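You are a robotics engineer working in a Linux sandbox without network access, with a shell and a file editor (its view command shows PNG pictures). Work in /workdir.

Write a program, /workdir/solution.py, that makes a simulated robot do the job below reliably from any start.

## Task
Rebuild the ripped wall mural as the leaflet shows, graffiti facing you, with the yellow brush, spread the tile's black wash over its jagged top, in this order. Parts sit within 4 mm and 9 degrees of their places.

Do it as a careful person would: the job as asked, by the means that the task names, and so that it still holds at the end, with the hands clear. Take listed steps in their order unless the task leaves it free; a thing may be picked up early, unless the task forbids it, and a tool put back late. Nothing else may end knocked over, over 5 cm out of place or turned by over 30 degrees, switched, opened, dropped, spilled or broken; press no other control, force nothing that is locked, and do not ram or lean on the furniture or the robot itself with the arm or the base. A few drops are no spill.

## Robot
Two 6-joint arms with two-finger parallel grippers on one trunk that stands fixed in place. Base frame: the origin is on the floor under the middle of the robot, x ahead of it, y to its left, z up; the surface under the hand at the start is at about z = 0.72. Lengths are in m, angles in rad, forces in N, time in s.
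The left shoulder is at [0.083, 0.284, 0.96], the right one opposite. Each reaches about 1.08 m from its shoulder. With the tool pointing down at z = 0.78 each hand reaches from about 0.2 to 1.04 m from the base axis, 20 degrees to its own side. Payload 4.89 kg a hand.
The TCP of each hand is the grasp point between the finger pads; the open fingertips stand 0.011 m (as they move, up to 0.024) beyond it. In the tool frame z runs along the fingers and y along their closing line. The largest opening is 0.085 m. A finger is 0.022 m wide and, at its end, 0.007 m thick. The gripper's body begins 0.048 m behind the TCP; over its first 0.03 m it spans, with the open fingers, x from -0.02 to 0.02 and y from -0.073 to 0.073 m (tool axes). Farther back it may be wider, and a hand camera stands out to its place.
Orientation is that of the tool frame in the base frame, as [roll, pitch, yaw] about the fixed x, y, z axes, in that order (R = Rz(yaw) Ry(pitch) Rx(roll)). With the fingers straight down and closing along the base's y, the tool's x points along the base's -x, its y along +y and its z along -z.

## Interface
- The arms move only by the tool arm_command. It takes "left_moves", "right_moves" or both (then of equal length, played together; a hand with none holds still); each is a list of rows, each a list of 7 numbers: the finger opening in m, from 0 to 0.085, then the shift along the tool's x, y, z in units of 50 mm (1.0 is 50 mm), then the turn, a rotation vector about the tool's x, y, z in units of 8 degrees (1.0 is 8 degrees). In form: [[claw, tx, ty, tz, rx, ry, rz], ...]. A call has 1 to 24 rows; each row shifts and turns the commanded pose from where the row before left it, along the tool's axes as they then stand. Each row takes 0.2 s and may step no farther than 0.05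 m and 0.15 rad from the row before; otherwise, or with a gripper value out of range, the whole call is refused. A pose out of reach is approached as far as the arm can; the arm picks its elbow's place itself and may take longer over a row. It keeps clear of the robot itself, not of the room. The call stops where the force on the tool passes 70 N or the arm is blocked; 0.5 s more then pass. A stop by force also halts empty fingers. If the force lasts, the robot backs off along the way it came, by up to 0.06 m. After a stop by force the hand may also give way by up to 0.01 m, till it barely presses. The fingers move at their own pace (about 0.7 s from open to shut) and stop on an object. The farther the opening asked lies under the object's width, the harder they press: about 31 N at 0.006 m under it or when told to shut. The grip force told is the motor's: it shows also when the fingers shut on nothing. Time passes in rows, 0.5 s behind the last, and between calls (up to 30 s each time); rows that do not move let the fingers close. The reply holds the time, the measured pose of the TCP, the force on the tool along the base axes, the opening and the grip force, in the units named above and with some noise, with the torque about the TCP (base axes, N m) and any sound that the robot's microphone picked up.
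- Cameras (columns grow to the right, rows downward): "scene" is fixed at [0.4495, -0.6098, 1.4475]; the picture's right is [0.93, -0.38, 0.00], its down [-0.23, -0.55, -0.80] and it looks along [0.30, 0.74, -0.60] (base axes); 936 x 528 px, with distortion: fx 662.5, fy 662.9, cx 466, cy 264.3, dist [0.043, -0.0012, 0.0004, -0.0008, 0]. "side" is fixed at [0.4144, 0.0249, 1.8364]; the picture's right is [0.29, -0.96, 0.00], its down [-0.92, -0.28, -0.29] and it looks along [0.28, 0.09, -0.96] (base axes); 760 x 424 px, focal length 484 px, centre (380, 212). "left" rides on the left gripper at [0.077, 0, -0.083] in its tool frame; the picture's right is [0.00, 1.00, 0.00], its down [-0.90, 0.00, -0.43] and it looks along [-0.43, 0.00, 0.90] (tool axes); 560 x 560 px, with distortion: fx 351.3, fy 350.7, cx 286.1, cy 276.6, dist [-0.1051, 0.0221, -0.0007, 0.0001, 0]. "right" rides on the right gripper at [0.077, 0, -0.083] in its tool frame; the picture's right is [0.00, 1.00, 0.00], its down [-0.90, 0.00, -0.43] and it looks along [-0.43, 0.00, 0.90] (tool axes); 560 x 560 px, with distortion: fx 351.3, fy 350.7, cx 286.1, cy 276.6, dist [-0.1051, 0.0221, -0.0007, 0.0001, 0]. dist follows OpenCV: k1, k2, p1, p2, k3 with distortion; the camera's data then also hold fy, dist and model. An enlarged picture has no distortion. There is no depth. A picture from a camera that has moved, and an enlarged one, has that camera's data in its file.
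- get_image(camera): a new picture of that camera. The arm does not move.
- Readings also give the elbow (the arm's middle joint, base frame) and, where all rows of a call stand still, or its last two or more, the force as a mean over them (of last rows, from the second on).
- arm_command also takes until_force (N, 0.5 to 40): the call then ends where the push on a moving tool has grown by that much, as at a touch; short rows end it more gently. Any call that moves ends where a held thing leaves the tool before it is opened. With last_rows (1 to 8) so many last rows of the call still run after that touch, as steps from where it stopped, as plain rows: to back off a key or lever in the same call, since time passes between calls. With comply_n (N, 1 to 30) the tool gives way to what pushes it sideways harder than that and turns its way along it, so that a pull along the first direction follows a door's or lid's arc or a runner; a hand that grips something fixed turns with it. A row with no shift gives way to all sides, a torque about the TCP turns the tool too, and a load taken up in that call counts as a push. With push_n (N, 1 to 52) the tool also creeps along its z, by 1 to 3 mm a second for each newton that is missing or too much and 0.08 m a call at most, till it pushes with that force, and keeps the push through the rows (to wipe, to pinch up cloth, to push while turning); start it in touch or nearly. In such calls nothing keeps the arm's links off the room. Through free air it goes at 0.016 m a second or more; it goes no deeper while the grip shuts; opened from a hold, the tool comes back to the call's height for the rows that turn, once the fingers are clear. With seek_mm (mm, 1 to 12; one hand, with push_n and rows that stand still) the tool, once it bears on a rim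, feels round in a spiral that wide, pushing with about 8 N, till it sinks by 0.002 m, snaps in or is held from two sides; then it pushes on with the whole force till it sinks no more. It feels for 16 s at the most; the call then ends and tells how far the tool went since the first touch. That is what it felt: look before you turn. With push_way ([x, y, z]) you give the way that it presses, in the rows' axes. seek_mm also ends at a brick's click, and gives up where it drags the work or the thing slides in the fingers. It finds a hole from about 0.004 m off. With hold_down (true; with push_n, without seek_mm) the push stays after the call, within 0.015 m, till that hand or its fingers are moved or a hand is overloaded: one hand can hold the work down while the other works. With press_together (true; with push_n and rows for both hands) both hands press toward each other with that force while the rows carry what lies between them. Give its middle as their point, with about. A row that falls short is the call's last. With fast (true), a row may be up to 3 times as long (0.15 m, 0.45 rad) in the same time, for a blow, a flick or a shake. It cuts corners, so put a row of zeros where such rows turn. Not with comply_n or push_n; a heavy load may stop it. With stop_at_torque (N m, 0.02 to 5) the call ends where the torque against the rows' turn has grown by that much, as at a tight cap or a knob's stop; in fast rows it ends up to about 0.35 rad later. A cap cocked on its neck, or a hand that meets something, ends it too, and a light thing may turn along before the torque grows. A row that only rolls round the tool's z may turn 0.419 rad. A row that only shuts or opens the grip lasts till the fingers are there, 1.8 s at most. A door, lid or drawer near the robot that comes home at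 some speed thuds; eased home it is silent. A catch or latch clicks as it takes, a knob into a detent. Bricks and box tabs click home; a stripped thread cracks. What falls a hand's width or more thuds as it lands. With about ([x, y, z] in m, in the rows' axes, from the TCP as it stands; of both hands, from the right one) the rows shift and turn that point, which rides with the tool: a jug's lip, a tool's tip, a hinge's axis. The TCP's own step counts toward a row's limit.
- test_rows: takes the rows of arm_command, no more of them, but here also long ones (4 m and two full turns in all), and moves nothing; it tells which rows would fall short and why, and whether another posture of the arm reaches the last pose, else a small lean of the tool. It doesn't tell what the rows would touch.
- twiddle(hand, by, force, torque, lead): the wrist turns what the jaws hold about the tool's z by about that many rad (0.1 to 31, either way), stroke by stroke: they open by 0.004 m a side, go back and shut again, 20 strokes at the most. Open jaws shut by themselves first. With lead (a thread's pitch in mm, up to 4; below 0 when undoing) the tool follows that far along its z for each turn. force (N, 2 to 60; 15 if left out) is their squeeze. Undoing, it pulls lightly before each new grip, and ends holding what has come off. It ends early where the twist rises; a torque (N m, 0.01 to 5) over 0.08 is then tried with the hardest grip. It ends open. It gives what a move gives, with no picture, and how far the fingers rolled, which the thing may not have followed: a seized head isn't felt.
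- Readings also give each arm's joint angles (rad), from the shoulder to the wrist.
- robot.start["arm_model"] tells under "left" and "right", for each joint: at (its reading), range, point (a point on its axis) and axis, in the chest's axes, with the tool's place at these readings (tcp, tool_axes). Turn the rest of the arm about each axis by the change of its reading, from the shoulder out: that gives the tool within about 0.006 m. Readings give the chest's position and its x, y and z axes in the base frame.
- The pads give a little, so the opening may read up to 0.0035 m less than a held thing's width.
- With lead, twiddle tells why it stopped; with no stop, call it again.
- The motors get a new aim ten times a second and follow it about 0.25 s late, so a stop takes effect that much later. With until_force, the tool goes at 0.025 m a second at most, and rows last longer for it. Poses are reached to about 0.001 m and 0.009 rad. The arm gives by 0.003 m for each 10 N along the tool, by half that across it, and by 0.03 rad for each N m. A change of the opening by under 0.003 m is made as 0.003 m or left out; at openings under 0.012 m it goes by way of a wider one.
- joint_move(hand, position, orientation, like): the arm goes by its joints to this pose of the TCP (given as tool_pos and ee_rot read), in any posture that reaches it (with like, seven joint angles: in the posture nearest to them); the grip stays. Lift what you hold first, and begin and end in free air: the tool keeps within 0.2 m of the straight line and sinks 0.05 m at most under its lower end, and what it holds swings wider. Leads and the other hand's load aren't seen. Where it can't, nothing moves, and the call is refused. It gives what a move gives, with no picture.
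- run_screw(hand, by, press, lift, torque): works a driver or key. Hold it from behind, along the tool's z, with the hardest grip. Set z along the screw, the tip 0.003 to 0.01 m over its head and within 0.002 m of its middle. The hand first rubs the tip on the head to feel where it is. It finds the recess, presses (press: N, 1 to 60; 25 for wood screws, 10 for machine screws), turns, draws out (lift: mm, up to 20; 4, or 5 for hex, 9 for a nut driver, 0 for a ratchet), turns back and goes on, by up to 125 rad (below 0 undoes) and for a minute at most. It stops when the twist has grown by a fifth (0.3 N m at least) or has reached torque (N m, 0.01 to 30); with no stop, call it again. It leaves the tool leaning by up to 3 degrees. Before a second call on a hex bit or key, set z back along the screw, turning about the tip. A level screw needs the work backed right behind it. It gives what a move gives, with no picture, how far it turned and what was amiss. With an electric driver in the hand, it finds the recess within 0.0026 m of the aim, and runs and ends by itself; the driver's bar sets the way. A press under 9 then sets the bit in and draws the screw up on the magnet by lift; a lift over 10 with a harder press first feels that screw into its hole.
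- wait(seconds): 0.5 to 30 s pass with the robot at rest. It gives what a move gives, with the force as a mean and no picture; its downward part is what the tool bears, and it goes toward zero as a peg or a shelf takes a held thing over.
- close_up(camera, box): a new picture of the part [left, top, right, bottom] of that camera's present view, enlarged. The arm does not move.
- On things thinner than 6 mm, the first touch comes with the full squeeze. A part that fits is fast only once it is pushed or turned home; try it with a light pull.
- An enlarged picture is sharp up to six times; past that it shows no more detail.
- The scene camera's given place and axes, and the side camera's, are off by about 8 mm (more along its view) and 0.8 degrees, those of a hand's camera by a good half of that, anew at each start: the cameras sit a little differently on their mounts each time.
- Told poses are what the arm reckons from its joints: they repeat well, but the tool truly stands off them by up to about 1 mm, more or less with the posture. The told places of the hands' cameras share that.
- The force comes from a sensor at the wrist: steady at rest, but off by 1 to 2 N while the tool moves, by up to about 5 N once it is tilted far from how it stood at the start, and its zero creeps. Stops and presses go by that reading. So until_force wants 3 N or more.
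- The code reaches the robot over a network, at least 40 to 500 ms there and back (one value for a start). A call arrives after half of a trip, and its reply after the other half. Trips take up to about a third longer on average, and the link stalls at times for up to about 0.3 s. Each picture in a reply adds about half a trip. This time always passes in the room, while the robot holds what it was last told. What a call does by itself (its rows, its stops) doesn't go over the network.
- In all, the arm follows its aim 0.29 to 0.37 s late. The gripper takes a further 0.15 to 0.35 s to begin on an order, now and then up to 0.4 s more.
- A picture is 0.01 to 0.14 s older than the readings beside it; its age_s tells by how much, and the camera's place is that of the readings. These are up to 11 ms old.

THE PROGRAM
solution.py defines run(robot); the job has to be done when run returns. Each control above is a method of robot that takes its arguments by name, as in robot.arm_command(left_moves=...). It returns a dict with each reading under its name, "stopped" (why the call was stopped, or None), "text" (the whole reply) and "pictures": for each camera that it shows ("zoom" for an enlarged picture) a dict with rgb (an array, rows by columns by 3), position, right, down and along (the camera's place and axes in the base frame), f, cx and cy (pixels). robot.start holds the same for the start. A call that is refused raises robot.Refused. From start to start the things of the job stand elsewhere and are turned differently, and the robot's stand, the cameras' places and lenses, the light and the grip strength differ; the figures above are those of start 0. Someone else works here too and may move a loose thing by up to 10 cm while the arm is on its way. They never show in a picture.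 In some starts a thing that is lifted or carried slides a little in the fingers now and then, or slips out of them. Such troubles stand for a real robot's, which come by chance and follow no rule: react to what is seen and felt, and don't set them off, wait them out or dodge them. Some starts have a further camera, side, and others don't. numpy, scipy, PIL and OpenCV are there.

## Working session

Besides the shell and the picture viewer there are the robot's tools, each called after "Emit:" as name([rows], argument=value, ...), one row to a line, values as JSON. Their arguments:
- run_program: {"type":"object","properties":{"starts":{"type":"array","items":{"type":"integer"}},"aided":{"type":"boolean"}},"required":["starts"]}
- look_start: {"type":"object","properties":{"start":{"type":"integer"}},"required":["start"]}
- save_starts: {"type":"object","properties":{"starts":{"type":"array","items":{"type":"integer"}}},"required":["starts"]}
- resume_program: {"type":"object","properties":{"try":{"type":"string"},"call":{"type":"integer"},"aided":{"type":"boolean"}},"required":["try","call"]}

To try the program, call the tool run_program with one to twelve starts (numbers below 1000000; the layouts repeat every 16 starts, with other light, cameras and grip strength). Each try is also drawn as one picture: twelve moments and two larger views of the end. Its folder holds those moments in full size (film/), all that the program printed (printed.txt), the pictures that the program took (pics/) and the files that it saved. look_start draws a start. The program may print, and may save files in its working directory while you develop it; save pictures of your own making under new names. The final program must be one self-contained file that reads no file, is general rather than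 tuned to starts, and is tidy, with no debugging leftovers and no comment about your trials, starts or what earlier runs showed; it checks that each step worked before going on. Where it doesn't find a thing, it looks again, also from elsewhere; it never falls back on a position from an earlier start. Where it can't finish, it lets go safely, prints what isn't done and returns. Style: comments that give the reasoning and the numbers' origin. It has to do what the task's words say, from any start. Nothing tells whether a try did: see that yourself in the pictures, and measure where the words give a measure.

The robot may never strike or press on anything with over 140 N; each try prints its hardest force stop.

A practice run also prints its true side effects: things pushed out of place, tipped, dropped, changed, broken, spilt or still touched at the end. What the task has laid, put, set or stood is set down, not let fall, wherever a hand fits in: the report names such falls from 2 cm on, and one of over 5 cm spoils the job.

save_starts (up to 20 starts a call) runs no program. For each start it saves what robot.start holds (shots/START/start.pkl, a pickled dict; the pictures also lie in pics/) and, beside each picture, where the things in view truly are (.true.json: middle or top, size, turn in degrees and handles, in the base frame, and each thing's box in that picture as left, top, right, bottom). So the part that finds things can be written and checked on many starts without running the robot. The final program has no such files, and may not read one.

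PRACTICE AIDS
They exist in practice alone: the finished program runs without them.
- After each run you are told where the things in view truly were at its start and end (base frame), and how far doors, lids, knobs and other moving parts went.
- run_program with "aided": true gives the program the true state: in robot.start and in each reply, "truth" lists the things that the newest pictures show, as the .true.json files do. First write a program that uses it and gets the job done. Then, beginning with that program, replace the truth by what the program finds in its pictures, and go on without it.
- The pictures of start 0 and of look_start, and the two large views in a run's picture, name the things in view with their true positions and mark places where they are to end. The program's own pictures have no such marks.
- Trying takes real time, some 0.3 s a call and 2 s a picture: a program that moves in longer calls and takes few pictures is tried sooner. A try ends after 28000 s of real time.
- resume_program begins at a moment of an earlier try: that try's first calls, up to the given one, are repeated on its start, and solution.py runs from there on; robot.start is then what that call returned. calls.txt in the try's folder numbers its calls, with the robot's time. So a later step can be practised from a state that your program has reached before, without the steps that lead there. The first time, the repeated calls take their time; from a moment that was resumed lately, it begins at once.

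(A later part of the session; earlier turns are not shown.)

```bash
cd /workdir; ls; ls dev runs; wc -l dev/*.py; cat dev/p1_kit.py dev/p2_geo.py
```

```text
dev
pics
runs
shots
solution.py
start0
t1.py
t2.py
t3.py
dev:
ba1.py
ba2.py
ex1.py
ex2.py
ex3.py
ex4.py
ex5.py
lib0.py
m1.py
mont.py
p1_kit.py
p2_geo.py
p3_hand.py
t_plan.py
truthjob.py

runs:
002_start0
003_start0
004_start0
005_start0
006_start0
007_start0
   45 dev/ba1.py
   26 dev/ba2.py
   32 dev/ex1.py
   32 dev/ex2.py
   38 dev/ex3.py
   37 dev/ex4.py
   33 dev/ex5.py
   63 dev/lib0.py
   26 dev/m1.py
   12 dev/mont.py
   50 dev/p1_kit.py
   94 dev/p2_geo.py
  233 dev/p3_hand.py
   16 dev/t_plan.py
  188 dev/truthjob.py
  925 total
"""Rebuild the ripped mural on its four rods, then brush the black wash over its jagged top."""
from collections import namedtuple
from itertools import product

import cv2
import numpy as np
from scipy.optimize import least_squares
from scipy.spatial.transform import Rotation

MM = 0.001
DEG = np.pi / 180
UP = np.array([0.0, 0.0, 1.0])

TABLE = 0.72
PLATE_SIZE = np.array([234, 88, 20]) * MM
SCREWS = np.array([(x, y, 0.5) for x in (-103, 103) for y in (-30, 30)]) * MM
RODS = np.array([(-63, 0, 100), (-21, 0, 105), (21, 0, 102), (63, 0, 119.5)]) * MM
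THICK = 34 * MM


class Piece:
    def __init__(self, name, seat, holes, mouth, top, foot):
        self.name = name
        self.seat = np.array([seat[0], 0, seat[1]]) * MM
        self.holes = np.array([(x, 0, z) for x, z in holes]).reshape(-1, 3) * MM
        self.mouths = np.array([(x, 0, z) for x, z in mouth]) * MM
        self.top = np.array(top) * MM
        self.foot = np.array(foot) * MM
        self.height = self.top[:, 1].max()
        self.ends = min(self.top[0, 0], self.foot[0]), max(self.top[-1, 0], self.foot[1])

    def top_at(self, x):
        return np.interp(x, *self.top.T)

    def box(self, pose):
        return span_box(pose, self.ends, (-THICK / 2, THICK / 2), (0, self.height))


PIECES = [
    Piece('blue', (-42, 0), [(-21, 43.1), (21, 44.1)], [(-21, 0), (21, 0)],
          [(-39, 38), (-23, 45), (0, 37), (17, 45), (34, 42)], (-44, 47)),
    Piece('green', (42, 0), [(-21, 45), (21, 45)], [(-21, 0), (21, 0)],
          [(-48, 41), (-28, 48), (5, 37), (19, 46), (40, 38)], (-37, 44)),
    Piece('red', (-63, 38), [(0, 42)], [(0, 5)], [(-17, 42), (17, 42)], (-20, 19)),
    Piece('purple', (63, 38), [(0, 42)], [(0, 6)], [(-17, 42), (17, 42)], (-20.5, 20.5)),
    Piece('yellow', (0, 38), [(-21, 42), (21, 42)], [(-21, 6), (21, 7)], [(-46, 42), (46, 42)], (-44, 44)),
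    Piece('small', (63, 80), [(0, 23.4)], [(0, 0)], [(-19, 31), (-8, 27), (5, 22), (16, 22)], (-19, 17)),
    Piece('top', (-21, 80), [], [(-42, 0), (0, 0), (42, 0)],
          [(-59, 51), (-31, 56), (-15, 51), (0, 51), (37, 50), (50, 44), (59, 37), (61, 30)], (-59.3, 62.2)),
]


# ---------------------------------------------------------------- frames and boxes

class Trouble(Exception):
    """A step did not work; the caller may try it another way."""


def frame(turn=(0, 0, 0), at=(0, 0, 0)):
    """4 x 4 pose from a rotation (vector or matrix) and a position."""
    pose = np.eye(4)
    pose[:3, :3] = turn if np.ndim(turn) == 2 else cv2.Rodrigues(np.array(turn, float))[0]
    pose[:3, 3] = at
    return pose


def flat(x, y, z, yaw):
    return frame((0, 0, yaw), (x, y, z))


def moved(pose, by):
    """The pose (or poses) shifted along the base axes."""
    pose = pose.copy()
    pose[..., :3, 3] += by
    return pose


def apply(pose, points):
    return np.asarray(points) @ pose[:3, :3].T + pose[:3, 3]


def heading(pose):
    return np.arctan2(pose[1, 0], pose[0, 0])


def rotvec(matrix):
    return Rotation.from_matrix(matrix).as_rotvec()


def wrap(angle):
    return (angle + np.pi) % (2 * np.pi) - np.pi


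inv = np.linalg.inv
norm = np.linalg.norm
DOWN = frame((0, np.pi, 0))  # fingers down, closing along y, camera towards the robot

Box = namedtuple('Box', 'pose half')


def span_box(pose, xs, ys, zs):
    spans = np.array([xs, ys, zs], float)
    return Box(pose @ frame(at=spans.mean(1)), np.abs(spans[:, 1] - spans[:, 0]) / 2)


FAR = 0.03  # gaps wider than this need not be told apart


def box_gaps(poses, halves, obstacles):
    """Smallest gap to the obstacles for each of N sets of K boxes (poses: N x K x 4 x 4).

    The gap of two boxes is their widest parting along the 15 separating axes: never more than
    their true distance, and negative where they overlap."""
    gaps = np.full(len(poses), FAR)
    for box in obstacles:
        local = (poses[..., :3, 3] - box.pose[:3, 3]) @ box.pose[:3, :3]
        near = norm(np.maximum(np.abs(local) - box.half, 0), axis=-1) - norm(halves, axis=-1) < FAR
        n, k = np.nonzero(near)
        if not len(n):
            continue
        own = poses[n, k, :3, :3].transpose(0, 2, 1) @ box.pose[:3, :3]
        other = np.broadcast_to(np.eye(3), own.shape)
        axes = np.concatenate([own, other, np.cross(own[:, :, None], other[:, None]).reshape(-1, 9, 3)], 1)
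        length = norm(axes, axis=-1)
        parting = (np.abs(axes @ local[n, k, :, None])[..., 0] - np.abs(axes) @ box.half
                   - (np.abs(axes @ own.transpose(0, 2, 1)) @ halves[k, :, None])[..., 0])
        np.minimum.at(gaps, n, np.where(length > 0.01, parting / np.maximum(length, 0.01), -1).max(1))
    return gaps


def blend(a, b, turns=0, step=0.02):
    """Poses on the straight way from a to b, without a. The tool's lean from the vertical and its
    yaw change evenly; turns (-1, 0, 1) chooses the way round."""
    ends = []
    for pose in (a, b):
        axis = np.cross(-UP, pose[:3, 2])
        lean = axis / max(norm(axis), 1e-12) * np.arctan2(norm(axis), -pose[2, 2])
        ends.append(np.r_[pose[:3, 3], lean, heading(frame(-lean) @ pose @ DOWN)])
    change = ends[1] - ends[0]
    change[6] = wrap(change[6]) + 2 * np.pi * turns
    # 0.14 rad a row stays under the interface's 0.15.
    n = int(np.ceil(max(norm(change[:3]) / step, (norm(change[3:6]) + abs(change[6])) / 0.14, 1e-9)))
    return np.array([frame(v[3:6], v[:3]) @ frame((0, 0, v[6])) @ DOWN
                     for v in ends[0] + np.outer(np.arange(1, n + 1) / n, change)])
```

```bash
cd /workdir; cat dev/p3_hand.py
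```

```text
# ---------------------------------------------------------------- cameras

# The hand camera's axes (right, down, along) and place in the tool frame, as the interface gives them.
MOUNT = frame(np.array([[0, 1, 0], [-0.9029, 0, -0.4299], [-0.4299, 0, 0.9029]]).T, (0.077, 0, -0.083))


class View:
    """An enlarged (hence undistorted) picture from a hand camera."""

    def __init__(self, picture, hand):
        self.rgb = np.asarray(picture['rgb'], np.float32)
        self.f = picture['f']
        # The interface counts pixels from the picture's corner, arrays from the first pixel's middle.
        self.centre = np.array([picture['cx'], picture['cy']]) - 0.5
        axes = np.array([picture[k] for k in ('right', 'down', 'along')]).T
        self.told = frame(Rotation.from_matrix(axes).as_matrix(), picture['position'])
        self.hand = hand
        self.tool = hand.pose

    @property
    def pose(self):
        return self.told @ self.hand.mount_error

    @property
    def eye(self):
        return self.pose[:3, 3]

    def project(self, points):
        local = apply(inv(self.pose), points)
        return local[..., :2] / np.maximum(local[..., 2:], 1e-3) * self.f + self.centre

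    def rays(self, pixels):
        plane = (np.asarray(pixels, float) - self.centre) / self.f
        return np.concatenate([plane, np.ones_like(plane[..., :1])], -1) @ self.pose[:3, :3].T

    def at_height(self, pixels, z):
        rays = self.rays(pixels)
        return self.eye + rays * (z - self.eye[2]) / rays[..., 2:]


# ---------------------------------------------------------------- arms

def finger_reach(opening):
    """How far the fingertips stand beyond the TCP: the fingers swing on 57 mm links, which takes
    them from the given 11 mm (open) to 24 mm (shut)."""
    return 11 * MM + 57 * MM * (np.sqrt(1 - (opening / 2 / (57 * MM) - 0.093) ** 2) - 0.758)


def gripper_boxes(opening):
    """The gripper in its tool frame: sizes from the interface, and from pictures of it where it gives none."""
    tip, y = finger_reach(opening), opening / 2
    spans = [((-0.020, 0.020), (-0.073, 0.073), (-0.078, -0.048)),  # palm
             ((-0.040, 0.040), (-0.045, 0.045), (-0.190, -0.078)),  # body
             ((0.057, 0.099), (-0.020, 0.020), (-0.125, -0.073)),  # camera
             ((0.040, 0.085), (-0.012, 0.012), (-0.160, -0.110))]  # its bracket
    for side in (-1, 1):
        spans += [((-0.011, 0.011), (side * y, side * (y + 0.011)), (tip - 0.038, tip)),  # finger
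                  ((-0.018, 0.018), (side * y, side * (y + 0.033)), (-0.048, tip - 0.036))]  # its links
    return [span_box(np.eye(4), *span) for span in spans]


class Hand:
    """One arm: what it reaches, how it moves and what its camera sees."""

    SLACK = 5 * MM  # reach kept in hand, so that the elbow never locks straight
    ROLL = 2.98  # the last joint ends at 3.054 rad

    def __init__(self, robot, side):
        self.robot, self.side = robot, side
        self.mount_error = np.eye(4)
        self.opening = 0.085
        self.load = None  # Box in the tool frame
        self.note(robot.start)
        self.aim = self.pose
        self.lens = robot.start['pictures'][side]
        # Link lengths from the arm's model. Shoulder, elbow and first wrist joint turn in one upright
        # plane; the wrist centre lies a fixed way beside it.
        model = robot.start['arm_model'][side]
        points = np.array(model['point']) + robot.start['chest position']
        across, link = np.array(model['axis'][1]), np.array(model['axis'][5])
        self.root = points[0]
        wrist = points[5] + link * (link @ (points[6] - points[5]))
        self.beside = (wrist - self.root) @ across
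        self.link = norm(wrist - points[5])
        self.tool_length = norm(np.array(model['tcp']) + robot.start['chest position'] - wrist)
        self.span = sum(norm(np.cross(points[j] - points[i], across)) for i, j in ((1, 3), (3, 4)))

    def note(self, reply):
        self.reply = reply
        turn = Rotation.from_euler('xyz', reply[self.side + '_ee_rot']).as_matrix()
        self.pose = frame(turn, reply[self.side + '_tool_pos'])
        self.width = reply[self.side + '_gripper_width']
        self.force = np.array(reply[self.side + '_contact_force'])

    # -- reach and clearance

    def posture(self, poses):
        """For N tool poses: spare reach, the last joint's angle, and the frames (x ahead, y across)
        of the forearm's end and of the wrist centre."""
        z = poses[:, :3, 2]
        wrist = poses[:, :3, 3] - self.tool_length * z
        out = wrist - self.root
        bearing = (np.arctan2(out[:, 1], out[:, 0])
                   - np.arcsin(np.clip(self.beside / norm(out[:, :2], axis=1), -1, 1)))
        across = np.stack([-np.sin(bearing), np.cos(bearing), 0 * bearing], 1)
        link = np.cross(z, across)
        sine = norm(link, axis=1)
        link /= sine[:, None]
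        forearm = wrist - self.link * link - self.beside * across
        # A tool within 25 degrees of the wrist's axis is next to the singular posture.
        slack = np.where(sine > 0.42, self.span - norm(forearm - self.root, axis=1), -1)
        roll = np.arctan2((poses[:, :3, 1] * link).sum(1), -(poses[:, :3, 0] * link).sum(1))
        frames = np.tile(np.eye(4), (len(poses), 2, 1, 1))
        frames[:, :, :3, :3] = np.stack([link, across, np.cross(link, across)], 2)[:, None]
        frames[:, 0, :3, 3], frames[:, 1, :3, 3] = forearm, wrist
        return slack, roll, frames

    def reaches(self, poses):
        slack, roll, _ = self.posture(poses)
        return (slack >= self.SLACK) & (np.abs(roll) <= self.ROLL)

    def clearance(self, poses, obstacles, opening, load=None):
        parts = gripper_boxes(opening) + ([load] if load else [])
        joints = self.posture(poses)[2]
        joints[:, 1, :3, 3] -= joints[:, 1, :3, 0] * self.link / 2
        placed = np.concatenate([poses[:, None] @ np.array([b.pose for b in parts]), joints], 1)
        halves = [b.half for b in parts] + [(0.045, 0.058, 0.045), (0.105, 0.06, 0.06)]  # wrist housings
        return box_gaps(placed, np.array(halves), obstacles)

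    def pulled_in(self, poses):
        """The poses, each drawn towards the shoulder as far as it lies out of reach."""
        for _ in range(4):
            lack = np.clip(self.SLACK - self.posture(poses)[0], 0, 0.05)
            inward = (self.root - poses[:, :3, 3]) * (1, 1, 0)
            poses = moved(poses, inward * (1.1 * lack / norm(inward, axis=1))[:, None])
        return poses

    def route(self, goal, obstacles):
        """The lowest way to the goal that keeps the arm and its load clear, or None."""
        start = self.aim
        grip = self.width if self.load else self.opening
        # 12 mm covers the corners that the arm cuts; a tight start or goal is allowed what it has.
        margin = min(12 * MM, self.clearance(np.array([start, goal]), obstacles, grip, self.load).min() - MM)
        level = max(start[2, 3], goal[2, 3])
        for rise, back, turns in product((None, 0, 0.05, 0.1, 0.16), (0, 0.12), (0, -1, 1)):
            a, b = (moved(p, UP * (0 if rise is None else level + rise - p[2, 3])) for p in (start, goal))
            middle = blend(a, b, turns)
            middle[:, 0, 3] -= back * np.sin(np.arange(1, len(middle) + 1) / len(middle) * np.pi)
            way = self.pulled_in(np.concatenate([[start], blend(start, a), middle, blend(b, goal)]))[1:]
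            slack, roll, _ = self.posture(np.concatenate([[start], way]))
            if (slack.min() > 0 and np.abs(np.unwrap(roll)).max() < self.ROLL + 0.05
                    and self.clearance(way, obstacles, grip, self.load).min() >= margin):
                return way
        return None

    # -- motion

    def play(self, poses, **options):
        """Run through the poses, one a row; True if nothing stopped the arm.

        The arm drops steps under half a millimetre or a quarter degree but remembers them, so rows
        are counted from the pose last asked for, not from the one measured."""
        for first in range(0, len(poses), 24):
            rows, before = [], self.aim
            for pose in poses[first:first + 24]:
                step, before = inv(before) @ pose, pose
                rows.append([float(v) for v in (self.opening, *step[:3, 3] / 0.05,
                                                *rotvec(step[:3, :3]) / (8 * DEG))])
            self.note(self.robot.arm_command(**{self.side + '_moves': rows}, **options))
            off = inv(before) @ self.pose
            if self.reply['stopped'] or norm(off[:3, 3]) > 2.5 * MM or norm(rotvec(off[:3, :3])) > 0.02:
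                self.aim = self.pose
                return False
            self.aim = before
        return True

    def travel(self, goal, obstacles):
        way = self.route(goal, obstacles)
        if way is None:
            raise Trouble(f'the {self.side} hand has no clear way')
        # Keep of the finely checked way only as many poses as the rows' limits need.
        kept = [self.aim]
        for pose, following in zip(way, way[1:]):
            step = inv(kept[-1]) @ following
            if norm(step[:3, 3]) > 0.042 or norm(rotvec(step[:3, :3])) > 0.145:
                kept.append(pose)
        if not self.play(kept[1:] + [way[-1]]):
            raise Trouble(f'the {self.side} hand was stopped on its way')

    def slide(self, by, step=0.015, **options):
        """Move straight, without turning, to where the tool is now plus `by`."""
        n = int(np.ceil(max(norm(by) / step, 1e-9)))
        self.aim = frame(self.aim[:3, :3], self.pose[:3, 3])
        return self.play([moved(self.aim, np.multiply(by, i / n)) for i in range(1, n + 1)], **options)

    def grip(self, opening):
        self.opening = opening
        self.play([self.aim])

    # -- looking

    def look(self, target, size):
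        """A close-up that takes in `size` metres around the target, as far as the camera's field allows."""
        local = apply(inv(self.pose @ MOUNT @ self.mount_error), target)
        plane = local[:2] / local[2]
        k1, k2 = self.lens.get('dist', (0, 0))[:2]
        pixel = (plane * (1 + k1 * (plane @ plane) + k2 * (plane @ plane) ** 2) * self.lens['f']
                 + (self.lens['cx'], self.lens['cy']))
        full = np.array(self.lens['rgb'].shape[1::-1])
        half = np.clip(size / 2 / local[2] * self.lens['f'], full.min() / 12, full.min() / 2)
        pixel = np.clip(pixel, half, full - half)
        reply = self.robot.close_up(camera=self.side, box=[float(v) for v in (*pixel - half, *pixel + half)])
        return View(reply['pictures']['zoom'], self)

    def viewpoints(self, eye, targets, obstacles):
        """Tool poses that put the camera at `eye` with the targets in sight, the handiest first."""
        poses = moved(ATTITUDES, eye - ATTITUDES[:, :3, :3] @ MOUNT[:3, 3])
        local = (np.asarray(targets) - eye) @ (poses[:, :3, :3] @ MOUNT[:3, :3])
        x, y = (local[..., :2] / np.maximum(local[..., 2:], 1e-3)).transpose(2, 0, 1)
        # The field ends 0.75 focal lengths off its axis; the fingers come in from 0.12 below it.
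        poses = poses[((np.abs(x) < 0.72) & (y > -0.72) & (y < 0.12)).all(1) & self.reaches(poses)]
        if len(poses):
            poses = poses[self.clearance(poses, obstacles, self.opening) > 15 * MM]
        roll = self.posture(np.concatenate([[self.aim], poses]))[1]
        return poses[np.argsort(np.abs(roll[1:] - roll[0]) + 4 * np.arccos(np.clip(-poses[:, 2, 2], -1, 1)))]


# Attitudes tried for looking: every 15 degrees of yaw, upright or leaning in one of eight directions.
ATTITUDES = np.array([frame(lean * DEG * np.array([np.cos(way), np.sin(way), 0])) @ frame((0, 0, yaw)) @ DOWN
                      for yaw in np.arange(-180, 180, 15) * DEG for lean in (0, 10, 20, 30, 45)
                      for way in np.arange(8 if lean else 1) * np.pi / 4])
```

```bash
cd /workdir; cat dev/truthjob.py; cat dev/t_plan.py
```

```text
import json
TN={'blue':'blue wall piece','green':'green wall piece','red':'red wall piece','purple':'purple wall piece','yellow':'yellow wall piece','small':'small wall piece','top':'jagged wall top'}
TOFF={'blue':1.4,'green':-2,'red':-.4,'purple':0,'yellow':-.5,'small':-1,'top':1.4}
class Spy:
    def __init__(s,r): s.r=r; s.start=r.start; s.Refused=r.Refused; s.n=0; s.truth={}; s.log=[]; s.tag=''; s.take(r.start); s.t=0
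    def take(s,rep):
        for t in rep.get('truth') or []: s.truth[t['name']]=t
    def __getattr__(s,k):
        def f(**kw):
            rep=getattr(s.r,k)(**kw); s.n+=1; s.take(rep); s.t=rep.get('t',s.t)
            if k=='close_up': s.log.append(dict(n=s.n,tag=s.tag,hand=kw['camera'],truth=rep.get('truth')))
            if rep.get('stopped') and 'as was asked' not in rep['stopped']: print('   STOP',s.n,rep['stopped'])
            return rep
        return f

Grasp = namedtuple('Grasp', 'tool cost')
OPEN = 52*MM
def grasps(piece):
    out=[]
    long=piece.ends[1]-piece.ends[0]>0.06
    for side,lean,x,depth in product((0,np.pi),np.arange(-40,41,10)*DEG,np.arange(-30,31,6)*MM if long else (0,),np.arange(-2,15,2)*MM):
        z=piece.top_at(x+np.linspace(-11,11,5)*MM).mean()-depth
        if z-11*MM*(np.cos(lean)+abs(np.sin(lean)))<3*MM: continue
        tool=frame((0,0,side),(x,0,z))@DOWN@frame((0,lean,0))@frame(at=(0,0,11*MM-finger_reach(THICK)))
        out.append((tool,abs(lean)/(30*DEG)*(1 if lean>0 else 2)+abs(x)/0.025+(14*MM-depth)/0.01))
    return np.array([o[0] for o in out]),np.array([o[1] for o in out])

class Job:
    def __init__(s,robot):
        s.robot=robot; s.hands=[Hand(robot,'left'),Hand(robot,'right')]; s.placed=[]; s.where={}; s.G={p.name:grasps(p) for p in PIECES}
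    def true_pose(s,p):
        t=s.robot.truth[TN[p.name]]
        return flat(*t['centre'][:2],t['centre'][2]-t['size'][2]/2,t['yaw']*DEG+(np.pi if p.name=='top' else 0))@frame(at=(-TOFF[p.name]*MM,0,0))
    def refresh(s):
        T=s.robot.truth
        for p in PIECES:
            if TN[p.name] in T and p not in s.placed:
                new=s.true_pose(p)
                if p.name in s.where and norm(new[:3,3]-s.where[p.name][:3,3])>0.004 and getattr(s,'held',None) is not p: print('   MOVED',p.name,s.robot.tag,np.round(s.where[p.name][:3,3],3),round(heading(s.where[p.name])/DEG),'->',T[TN[p.name]])
                s.where[p.name]=new
        t=T['wash tile']['centre']; s.base=flat(round((t[0]+.17)/.01)*.01,round((t[1]+.27)/.01)*.01,0.74,-np.pi/2)
    def obstacles(s,but=None):
        T=s.robot.truth; B=s.base
        o=[span_box(B,(-2,2),(-0.275,1),(-0.1,-0.02)),span_box(B,(-0.8,-0.61),(-1,1),(-0.1,1)),span_box(B,(-0.117,0.117),(-0.044,0.044),(-0.02,0)),span_box(B,(0.38,0.9),(-0.17,0.07),(-0.02,0.06))]
        o+=[span_box(B,(r[0]-.002,r[0]+.002),(-.002,.002),(0,r[2])) for r in RODS]
        for p in PIECES:
            if p is not but and p.name in s.where: o.append(p.box(B@frame(at=p.seat) if p in s.placed else s.where[p.name]))
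        for n in ('yellow brush','brush rest','wash tile'):
            if n in T: o.append(Box(flat(*T[n]['centre'],T[n]['yaw']*DEG),np.array(T[n]['size'])/2))
        if 'leaflet' in T:
            t=T['leaflet']; o.append(Box(flat(*t['centre'],t['yaw']*DEG)@frame((-30*DEG,0,0)),np.array([0.21,0.005,0.155])))
        else: o.append(Box(B@frame(at=(0,0.25,0.113))@frame((-30*DEG,0,0)),np.array([0.21,0.005,0.155])))
        return o
    def look(s,h,tag,target,size):
        s.robot.tag=tag; v=h.look(target,size); s.robot.log[-1]['tool']=h.pose.tolist(); s.robot.log[-1]['width']=h.width; s.refresh(); return v
    def park(s,h):
        goal=moved(DOWN,(0.42,0.42 if h.side=='left' else -0.5,1.08))
        if norm(h.pose[:3,3]-goal[:3,3])>0.01: h.travel(goal,s.obstacles())
    def use(s,h):
        for o in s.hands:
            if o is not h: s.park(o)
    def view(s,eye,target,size,tag,hands=None):
        pts=np.array(target)+np.array([(1,0,0),(-1,0,0),(0,1,0),(0,-1,0)])*size*0.4
        for h in hands or (s.hands if target[1]>s.base[1,3]-0.14 else s.hands[::-1]):
            for pose in h.viewpoints(np.array(eye),pts,s.obstacles())[:3]:
                s.use(h)
                if h.route(pose,s.obstacles()) is not None:
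                    h.travel(pose,s.obstacles()); return s.look(h,tag,target,size)
        print('   no view',tag)
    def lifts(s,tools):
        z=tools[:,:3,2]
        return [np.tile(UP*0.07,(len(tools),1)),z/z[:,2:]*0.07]
    def pick_costs(s,h,p,pose,obst):
        tools=pose@s.G[p.name][0]; best=np.full(len(tools),np.inf); lift=np.zeros((len(tools),3))
        for k,up in enumerate(s.lifts(tools)):
            i=np.nonzero(h.reaches(tools)&h.reaches(moved(tools,up))&~np.isfinite(best))[0]
            if not len(i): continue
            gap=np.min([h.clearance(moved(tools[i],up[i]*u),obst[1:],OPEN) for u in (0,0.3,0.65,1)]+[h.clearance(tools[i],obst[:1],THICK)*4],0)
            best[i]=np.where(gap>2*MM,np.maximum(0,10*MM-gap)/0.004+0.3*k,np.inf); lift[i]=up[i]
        return best,lift
    def place_costs(s,h,p):
        tools=s.base@frame(at=p.seat)@s.G[p.name][0]; rise=s.rise(p); obst=s.obstacles(p); cost=np.full(len(tools),np.inf)
        i=np.nonzero(h.reaches(tools)&h.reaches(moved(tools,UP*(rise+0.012))))[0]
        if len(i):
            gap=np.min([h.clearance(moved(tools[i],UP*u),obst,w) for u in (0,0.015,0.04) for w in (THICK,OPEN)],0)
            cost[i]=np.where(gap>1.9*MM,np.maximum(0,5*MM-gap)/0.01,np.inf)
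        return cost
    def rise(s,p):
        return max(r[2] for r in RODS if p.ends[0]-0.008<r[0]-p.seat[0]<p.ends[1]+0.008)-p.seat[2]
    def plan(s,p):
        obst=s.obstacles(p); G,c0=s.G[p.name]; place={h:s.place_costs(h,p) for h in s.hands}; pick={h:s.pick_costs(h,p,s.where[p.name],obst) for h in s.hands}
        h=min(s.hands,key=lambda h:(c0+pick[h][0]+place[h]).min()); c=c0+pick[h][0]+place[h]; i=c.argmin()
        if c[i]<5: return h,G[i],pick[h][1][i],None,c[i]
        direct=(h,G[i],pick[h][1][i],None,c[i])
        h=min(s.hands,key=lambda h:(c0+pick[h][0]).min()); c=c0+pick[h][0]; i=c.argmin()
        if not np.isfinite(c[i]): raise Trouble('no grasp for '+p.name)
        spots=[s.base@flat(x,y,-0.02,a*DEG) for x in np.arange(-0.2,0.25,0.04) for y in (-0.1,-0.13,-0.16,-0.2) for a in (0,-30,30,90,-90)]
        spots.sort(key=lambda q:norm(q[:3,3]-s.where[p.name][:3,3])+0.05*abs(wrap(heading(q)-heading(s.base))))
        for q in spots:
            b=p.box(q); tool=np.array([q@G[i],moved(q@G[i],UP*0.07)])
            if box_gaps(b.pose[None,None],b.half[None],obst[1:])[0]<0.022 or not h.reaches(tool).all() or h.clearance(tool,obst[1:],OPEN).min()<0.01: continue
            if min((c0+s.pick_costs(o,p,q,obst)[0]+place[o]).min() for o in s.hands)<min(4.5,direct[4]): return h,G[i],pick[h][1][i],q,c[i]
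        if np.isfinite(direct[4]): return direct
        raise Trouble('no spot for '+p.name)
    def slip(s,h,p,held,tag):
        mid=apply(h.pose@held,(0,0,p.height*0.7)); s.look(h,tag+' '+p.name,mid,p.ends[1]-p.ends[0]+0.03)
        t=s.robot.truth[TN[p.name]]; want=h.pose@held@frame(at=(TOFF[p.name]*MM,0,p.height/2))
        d=want[:3,:3].T@(t['centre']-want[:3,3])*1000
        if norm(d)>1.8 or t['tilt']>1: print('   SLIDE',tag,p.name,np.round(d,1),'tilt',t['tilt'],'w',h.width,'call',s.robot.n)
        return d
    def build(s,p):
        for attempt in range(5):
            h,g,lift,spot,cost=s.plan(p); s.use(h); pose=s.where[p.name]
            print(p.name,h.side,'cost %.1f'%cost,'at',np.round(g[:3,3]*1000),'lean %.0f'%(np.arcsin(g[2,0])/DEG),'spot',None if spot is None else np.round(spot[:2,3],3),'t',s.robot.t)
            h.opening=OPEN; h.travel(moved(pose@g,lift),s.obstacles())
            mid=apply(pose,(0,0,p.height*0.7)); size=p.ends[1]-p.ends[0]+0.04
            s.look(h,'hover '+p.name,mid,size)
            if norm(s.where[p.name][:3,3]-pose[:3,3])>0.003: continue
            h.slide(-lift*0.45); ok=h.slide((pose@g)[:3,3]-h.pose[:3,3],0.005,until_force=6)
            s.look(h,'down '+p.name,mid,size)
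            if not ok or norm(s.where[p.name][:3,3]-pose[:3,3])>0.003: print('   descent',ok); h.slide(lift); continue
            h.grip(0); s.held=p
            held=inv(h.pose)@pose; held=frame(inv(g)[:3,:3],held[:3,3]*(1,0,1))
            s.slip(h,p,held,'shut'); h.load=p.box(held)
            try:
                if not h.slide(lift): raise Trouble('lift')
                s.slip(h,p,held,'lifted')
                goal=moved(spot,UP*0.07) if spot is not None else s.base@frame(at=p.seat+UP*(s.rise(p)+0.012))
                h.travel(goal@inv(held),s.obstacles(p))
                d=s.slip(h,p,held,'carried')
                if h.width<0.025: raise Trouble('lost')
            except Trouble as e:
                print('   TROUBLE',e,h.width,h.pose[:3,3]); h.load=None
                if h.width>0.025: raise
                h.opening=0.085; h.slide(UP*0.05); s.robot.wait(seconds=1); s.look(h,'lost '+p.name,h.pose[:3,3]-UP*0.2,0.5); print('   now',s.robot.truth[TN[p.name]]); s.held=None
                if s.robot.truth[TN[p.name]]['tilt']>3 or s.where[p.name][2,3]>0.725: raise
                continue
            if norm(d)>1.8: held=held@frame(at=d*(1,0,1)*MM)
            if spot is not None:
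                h.slide(-UP*0.055); h.slide(-UP*0.02,0.002,until_force=4); h.grip(OPEN); h.load=None; h.slide(UP*0.07); s.look(h,'staged '+p.name,spot[:3,3],size); s.held=None
                continue
            seat=s.base@frame(at=p.seat)
            def to(dx,dy,z): return apply(seat,(dx*MM,dy*MM,z))-(h.pose@held)[:3,3]
            rods=np.interp(p.mouths[:,0]+p.seat[0],RODS[:,0],RODS[:,2])-p.seat[2]-p.mouths[:,2]
            for dx,dy in [(0,0),(1.3,0),(-1.3,0),(0,1.2),(0,-1.2),(1.3,1.2),(-1.3,1.2),(1.3,-1.2),(-1.3,-1.2),(2.6,0),(-2.6,0),(3.9,0),(-3.9,0)]:
                h.slide(to(dx,dy,rods.max()+0.004),0.002)
                ok=h.slide(to(dx,dy,rods.min()-0.007),0.0015,until_force=6)
                print('   try',dx,dy,ok,'z %.1f'%(1000*apply(inv(seat),(h.pose@held)[:3,3])[2]),np.round(rods*1000),h.force)
                if ok: break
                h.slide(UP*(to(0,0,rods.max()+0.003)[2]))
            else: raise Trouble('no entry')
            ok=h.slide(UP*to(0,0,0.004)[2],0.005,until_force=10); f=h.force
            if ok: ok=h.slide(UP*to(0,0,-0.004)[2],0.001,until_force=5)
            print('   seated',not ok,np.round(1000*apply(inv(seat),(h.pose@held)[:3,3]),1),f,h.force)
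            s.slip(h,p,held,'seated')
            h.grip(OPEN); h.load=None; s.placed.append(p); s.held=None
            h.slide(UP*(s.rise(p)+0.012)); s.look(h,'placed '+p.name,apply(seat,(0,0,0.03)),0.2)
            return
        raise Trouble('attempts')
    def work(s):
        L,R=s.hands; s.robot.get_image(camera='scene'); s.park_first()
        s.view((0.62,0.15,1.2),(0.8,0.12,0.74),0.4,'wide0',[L]); s.look(L,'wide',(0.85,0.12,0.74),0.9)
        B=s.base
        for y in (-0.33,-0.11,0.11,0.3):
            for x in (-0.13,0.13):
                s.view(apply(B,(-min(y,0.28),-0.06,0.41)),apply(B,(-y*1.15,x,0.02)),0.36,'survey')
        for h in (R,L):
            sg=1 if h is R else -1
            for e in ((0.12*sg,-0.12,0.3),(0.16*sg,0.02,0.33),(0.0,-0.15,0.3),(0.03*sg,-0.03,0.38)):
                s.view(apply(B,e),apply(B,(0,0,0.01)),0.29,'cal',[h])
        for p in PIECES:
            if INSPECT:
                q=s.where[p.name]; mid=apply(q,(0,0,p.height*0.7)); size=p.ends[1]-p.ends[0]+0.05
                for k,e in enumerate(((0,0,0.3),(0,-0.13,0.24),(0,0.13,0.24))): s.view(apply(q,e),mid,size,f'insp{k} '+p.name)
        for p in PIECES: s.build(p)
        s.view(apply(B,(0.08,-0.33,0.2)),apply(B,(0,0,0.07)),0.21,'wall',[R,L])
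        s.view(apply(B,(0,-0.02,0.38)),apply(B,(0,0,0.1)),0.21,'walltop',[L])
    def park_first(s):
        if 'wash tile' not in s.robot.truth: s.robot.truth['wash tile']=dict(centre=[0.65,-0.2,0.724],size=[.096,.096,.008],yaw=0)
        s.refresh(); s.park(s.hands[1]); s.robot.get_image(camera='right');s.robot.get_image(camera='scene'); s.refresh()
INSPECT=True
def run(robot):
    r=Spy(robot)
    try: Job(r).work()
    except Trouble as e: print('FAILED',e)
    finally: json.dump(r.log,open('log.json','w'))
import pickle,json,glob,time,sys
exec(open('solution.py').read())
class R: pass
for k in range(16):
    r=R(); r.start=pickle.load(open(f'shots/{k}/start.pkl','rb')); r.Refused=Exception
    r.start['truth']=[t for f in glob.glob(f'shots/{k}/pics/*.true.json') for t in json.load(open(f))['things']]
    j=Job(Spy(r)); j.refresh(); out=[]; t0=time.time()
    for p in PIECES:
        try:
            h,g,lift,spot,c=j.plan(p); o=f"{p.name[:3]}:{h.side[0]}{c:.1f}/{np.arcsin(g[2,0])/DEG:.0f}"
            if spot is not None:
                j.where[p.name]=spot; h,g,lift,spot,c=j.plan(p); o+=f">{h.side[0]}{c:.1f}/{np.arcsin(g[2,0])/DEG:.0f}"
            if p.name in('blue','green'): o+=f"[{g[0,3]*1000:.0f},{g[2,3]*1000:.0f}]"
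        except Trouble as e: o=str(e).upper()
        out.append(o); j.placed.append(p)
    print(k,*out,round(time.time()-t0,1))
```

```bash
cd /workdir; cat dev/p1_kit.py dev/p2_geo.py dev/p3_hand.py dev/truthjob.py > solution.py; python3 dev/t_plan.py
```

```text
0 blu:l1.6/40[-14,36] gre:r2.2/30[30,42] red:l0.0/-0 pur:l0.0/-0 yel:l0.0/-0 sma:r1.5/20>l0.6/-0 top:l0.0/-0 3.1
1 blu:l1.6/40[-14,36] gre:r1.7/30[24,39] red:l0.8/-0 pur:l0.0/-0 yel:l0.0/-0 sma:r0.6/-0 top:l0.0/-0 3.1
2 blu:r2.6/10[-16,53] gre:r1.6/40[14,36] red:l0.0/-0 pur:l0.0/-0 yel:l0.0/-0 sma:l2.5/10 top:l0.0/-0 2.8
3 blu:r3.2/10[26,58] gre:l2.3/-0[-12,57] red:r0.7/20 pur:l0.3/10 yel:l0.0/-0 sma:l0.6/-0 top:l0.0/-0 3.6
4 blu:r0.3/10>l1.8/30[-18,38] gre:r1.8/20[28,41] red:r0.3/10 pur:l0.0/-0 yel:l0.0/-0 sma:r0.6/-0 top:l0.0/-0 4.3
5 blu:l2.6/10[-16,53] gre:r1.6/40[14,36] red:r3.5/10 pur:l0.0/-0 yel:l0.0/-0 sma:r0.6/-0 top:l0.0/-0 3.2
6 blu:r2.6/10[-16,53] gre:r1.7/30[24,39] red:r0.3/10 pur:l0.0/-0 yel:l0.0/-0 NO GRASP FOR SMALL top:l0.0/-0 3.0
7 blu:l1.6/40[-14,36] gre:r1.7/30[24,39] red:l0.0/-0 pur:l2.0/10 yel:l0.0/-0 sma:r0.6/-0 top:l0.0/-0 3.1
8 blu:r3.2/10[26,58] gre:l2.3/-0[-12,57] red:l0.0/-0 pur:l0.0/-0 yel:l0.0/-0 sma:l1.2/10 top:l0.0/-0 3.3
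9 blu:r3.2/10[26,58] gre:l1.7/30[24,39] red:l0.0/-0 pur:l0.0/-0 yel:l0.0/-0 sma:l0.6/-0 top:l0.0/-0 3.9
10 blu:l1.6/40[-14,36] gre:l1.8/20[28,41] red:l0.0/-0 pur:l0.0/-0 yel:l0.0/-0 sma:l0.6/-0 top:l0.0/-0 3.8
11 blu:r2.6/10[-16,53] gre:r1.6/40[14,36] red:l0.0/-0 pur:l0.4/-0 yel:l0.0/-0 sma:r0.6/-0 top:l0.0/-0 2.8
12 blu:r0.3/10>l1.7/30[-24,39] gre:r1.6/40[14,36] NO GRASP FOR RED pur:l1.2/-10 yel:l1.0/-0 sma:l4.5/30 top:l0.0/-0 3.9
13 blu:l1.7/30[-24,39] gre:r1.6/40[14,36] red:l0.4/-0 pur:l0.0/-0 yel:l0.7/-10 sma:r0.6/-0 top:l0.0/-0 3.8
14 blu:l1.6/40[-14,36] gre:l1.6/40[14,36] red:l0.0/-0 pur:l1.7/-0 yel:l1.8/40 sma:l0.6/-0 top:l0.0/-0 2.4
15 blu:l1.6/40[-14,36] gre:l1.8/20[28,41] red:r3.5/30 NO GRASP FOR PURPLE yel:l0.2/-0 sma:l0.6/-0 top:l0.0/-0 3.2
```

Emit:
run_program(starts=[0], aided=true)

```text
start 0: the program ran to its end; ended at 208 s after 129 calls; force stops 0; side effects: none; picture: runs/008_start0/film.png
truly, at the start (base frame, m): blue wall piece middle [0.794, -0.175, 0.743], turned -102.0 degrees; green wall piece middle [0.799, 0.329, 0.744], turned -120.0 degrees; red wall piece middle [0.727, 0.179, 0.741], turned -86.0 degrees; purple wall piece middle [0.641, 0.205, 0.741], turned -171.0 degrees; yellow wall piece middle [0.891, 0.487, 0.741], turned 83.0 degrees; small wall piece middle [0.977, -0.193, 0.736], turned 72.0 degrees; jagged wall top middle [0.67, 0.357, 0.748], turned 4.0 degrees; yellow brush middle [0.642, 0.015, 0.744], turned -125.0 degrees; wash tile middle [0.65, -0.2, 0.724], turned -87.0 degrees; brush rest middle [0.648, 0.023, 0.732], turned -125.0 degrees; mould plate middle [0.71, -0.342, 0.75], turned -90.0 degrees; mould plate middle [0.71, -0.386, 0.75], turned -90.0 degrees
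truly, at the end (base frame, m): blue wall piece middle [0.82, 0.111, 0.763], turned -90.0 degrees; green wall piece middle [0.821, 0.031, 0.764], turned -90.0 degrees; red wall piece middle [0.727, 0.179, 0.741], turned -86.0 degrees; purple wall piece middle [0.641, 0.205, 0.741], turned -171.0 degrees; yellow wall piece middle [0.891, 0.487, 0.741], turned 83.0 degrees; small wall piece middle [0.977, -0.193, 0.736], turned 72.0 degrees; jagged wall top middle [0.67, 0.357, 0.748], turned 4.0 degrees; yellow brush middle [0.642, 0.015, 0.744], turned -125.0 degrees; mould plate middle [0.71, -0.518, 0.75], turned -90.0 degrees; mould plate middle [0.71, -0.474, 0.75], turned -90.0 degrees; mould plate middle [0.71, -0.43, 0.75], turned -90.0 degrees
   no view insp1 small
blue left cost 1.6 at [-14.   0.  36.] lean 40 spot None t 134.9
   try 0 0 True z 93.2 [100. 105.] [-2.3 -1.3  2.1]
   seated True [-0.4 -0.   0.2] [-2.3 -1.5  2.1] [-2.  -1.2  3.8]
green right cost 2.2 at [30.  0. 42.] lean 30 spot None t 171.1
   try 0 0 True z 96.2 [102. 120.] [-1.3 -2.1  2.1]
   seated True [-0.8  0.3  0.2] [ 0.9 -3.5  1.7] [1.1 0.  0.5]
FAILED the right hand was stopped on its way
```

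View /workdir/runs/008_start0/film.png

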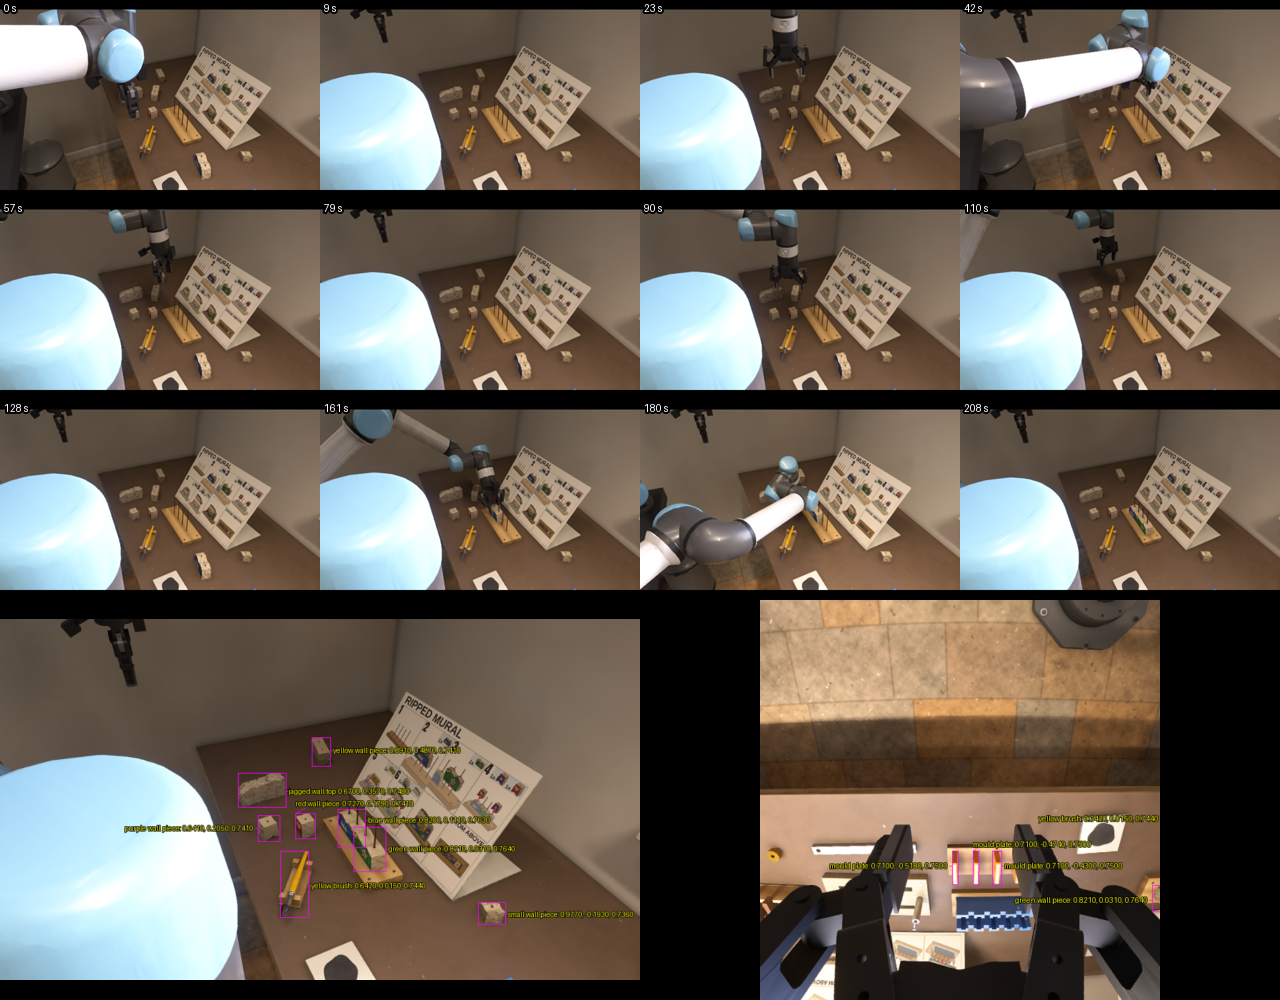

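```bash
cd /workdir; tail -25 runs/008_start0/calls.txt | cut -c1-300; ls runs/008_start0 runs/008_start0/pics | head -30
```

```text
105 162.8 s close_up
106 164.2 s arm_command
107 166.6 s arm_command
108 166.7 s close_up
109 171.1 s arm_command
110 176.4 s arm_command
111 176.5 s close_up
112 177.9 s arm_command
113 180.2 s arm_command
114 180.3 s close_up
115 182.1 s arm_command
116 182.1 s close_up
117 183.9 s arm_command
118 184.0 s close_up
119 186.8 s arm_command
120 186.8 s close_up
121 188.4 s arm_command
122 193.0 s arm_command
123 197.6 s arm_command
124 199.6 s arm_command
125 199.6 s close_up
126 201.2 s arm_command
127 203.8 s arm_command
128 203.8 s close_up
129 208.2 s arm_command
runs/008_start0:
calls.txt
film
film.png
log.json
pics
printed.txt
solution.py

runs/008_start0/pics:
000_left.json
000_left.png
000_right.json
000_right.png
000_scene.json
000_scene.png
000_side.json
000_side.png
001_scene.json
001_scene.png
003_right.json
003_right.png
004_scene.json
004_scene.png
006_zoom.json
006_zoom.png
007_zoom.json
007_zoom.png
011_zoom.json
011_zoom.png
```

```bash
cd /workdir; python3 - <<'E'
import re
s=open('dev/truthjob.py').read()
s=s.replace("""            if k=='close_up':""","""            s.calls.append(dict(n=s.n,k=k,kw=kw,rep={a:(np.array(b).tolist() if not isinstance(b,(str,type(None),dict)) else b) for a,b in rep.items() if a not in ('pictures','truth','arm_model')}))
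            if k=='close_up':""")
s=s.replace("s.log=[];","s.log=[]; s.calls=[];")
s=s.replace("finally: json.dump(r.log,open('log.json','w'))","finally: json.dump(r.log,open('log.json','w')); json.dump(r.calls,open('calls.json','w'),default=str)")
s=s.replace("except Trouble as e: print('FAILED',e)","except Trouble as e: print('FAILED',e,r.calls[-1]['rep']['text'][:900])")
s=s.replace("INSPECT=True","INSPECT=False")
open('dev/truthjob.py','w').write(s)
E
cat dev/p1_kit.py dev/p2_geo.py dev/p3_hand.py dev/truthjob.py > solution.py
```

```text
(no output)
```

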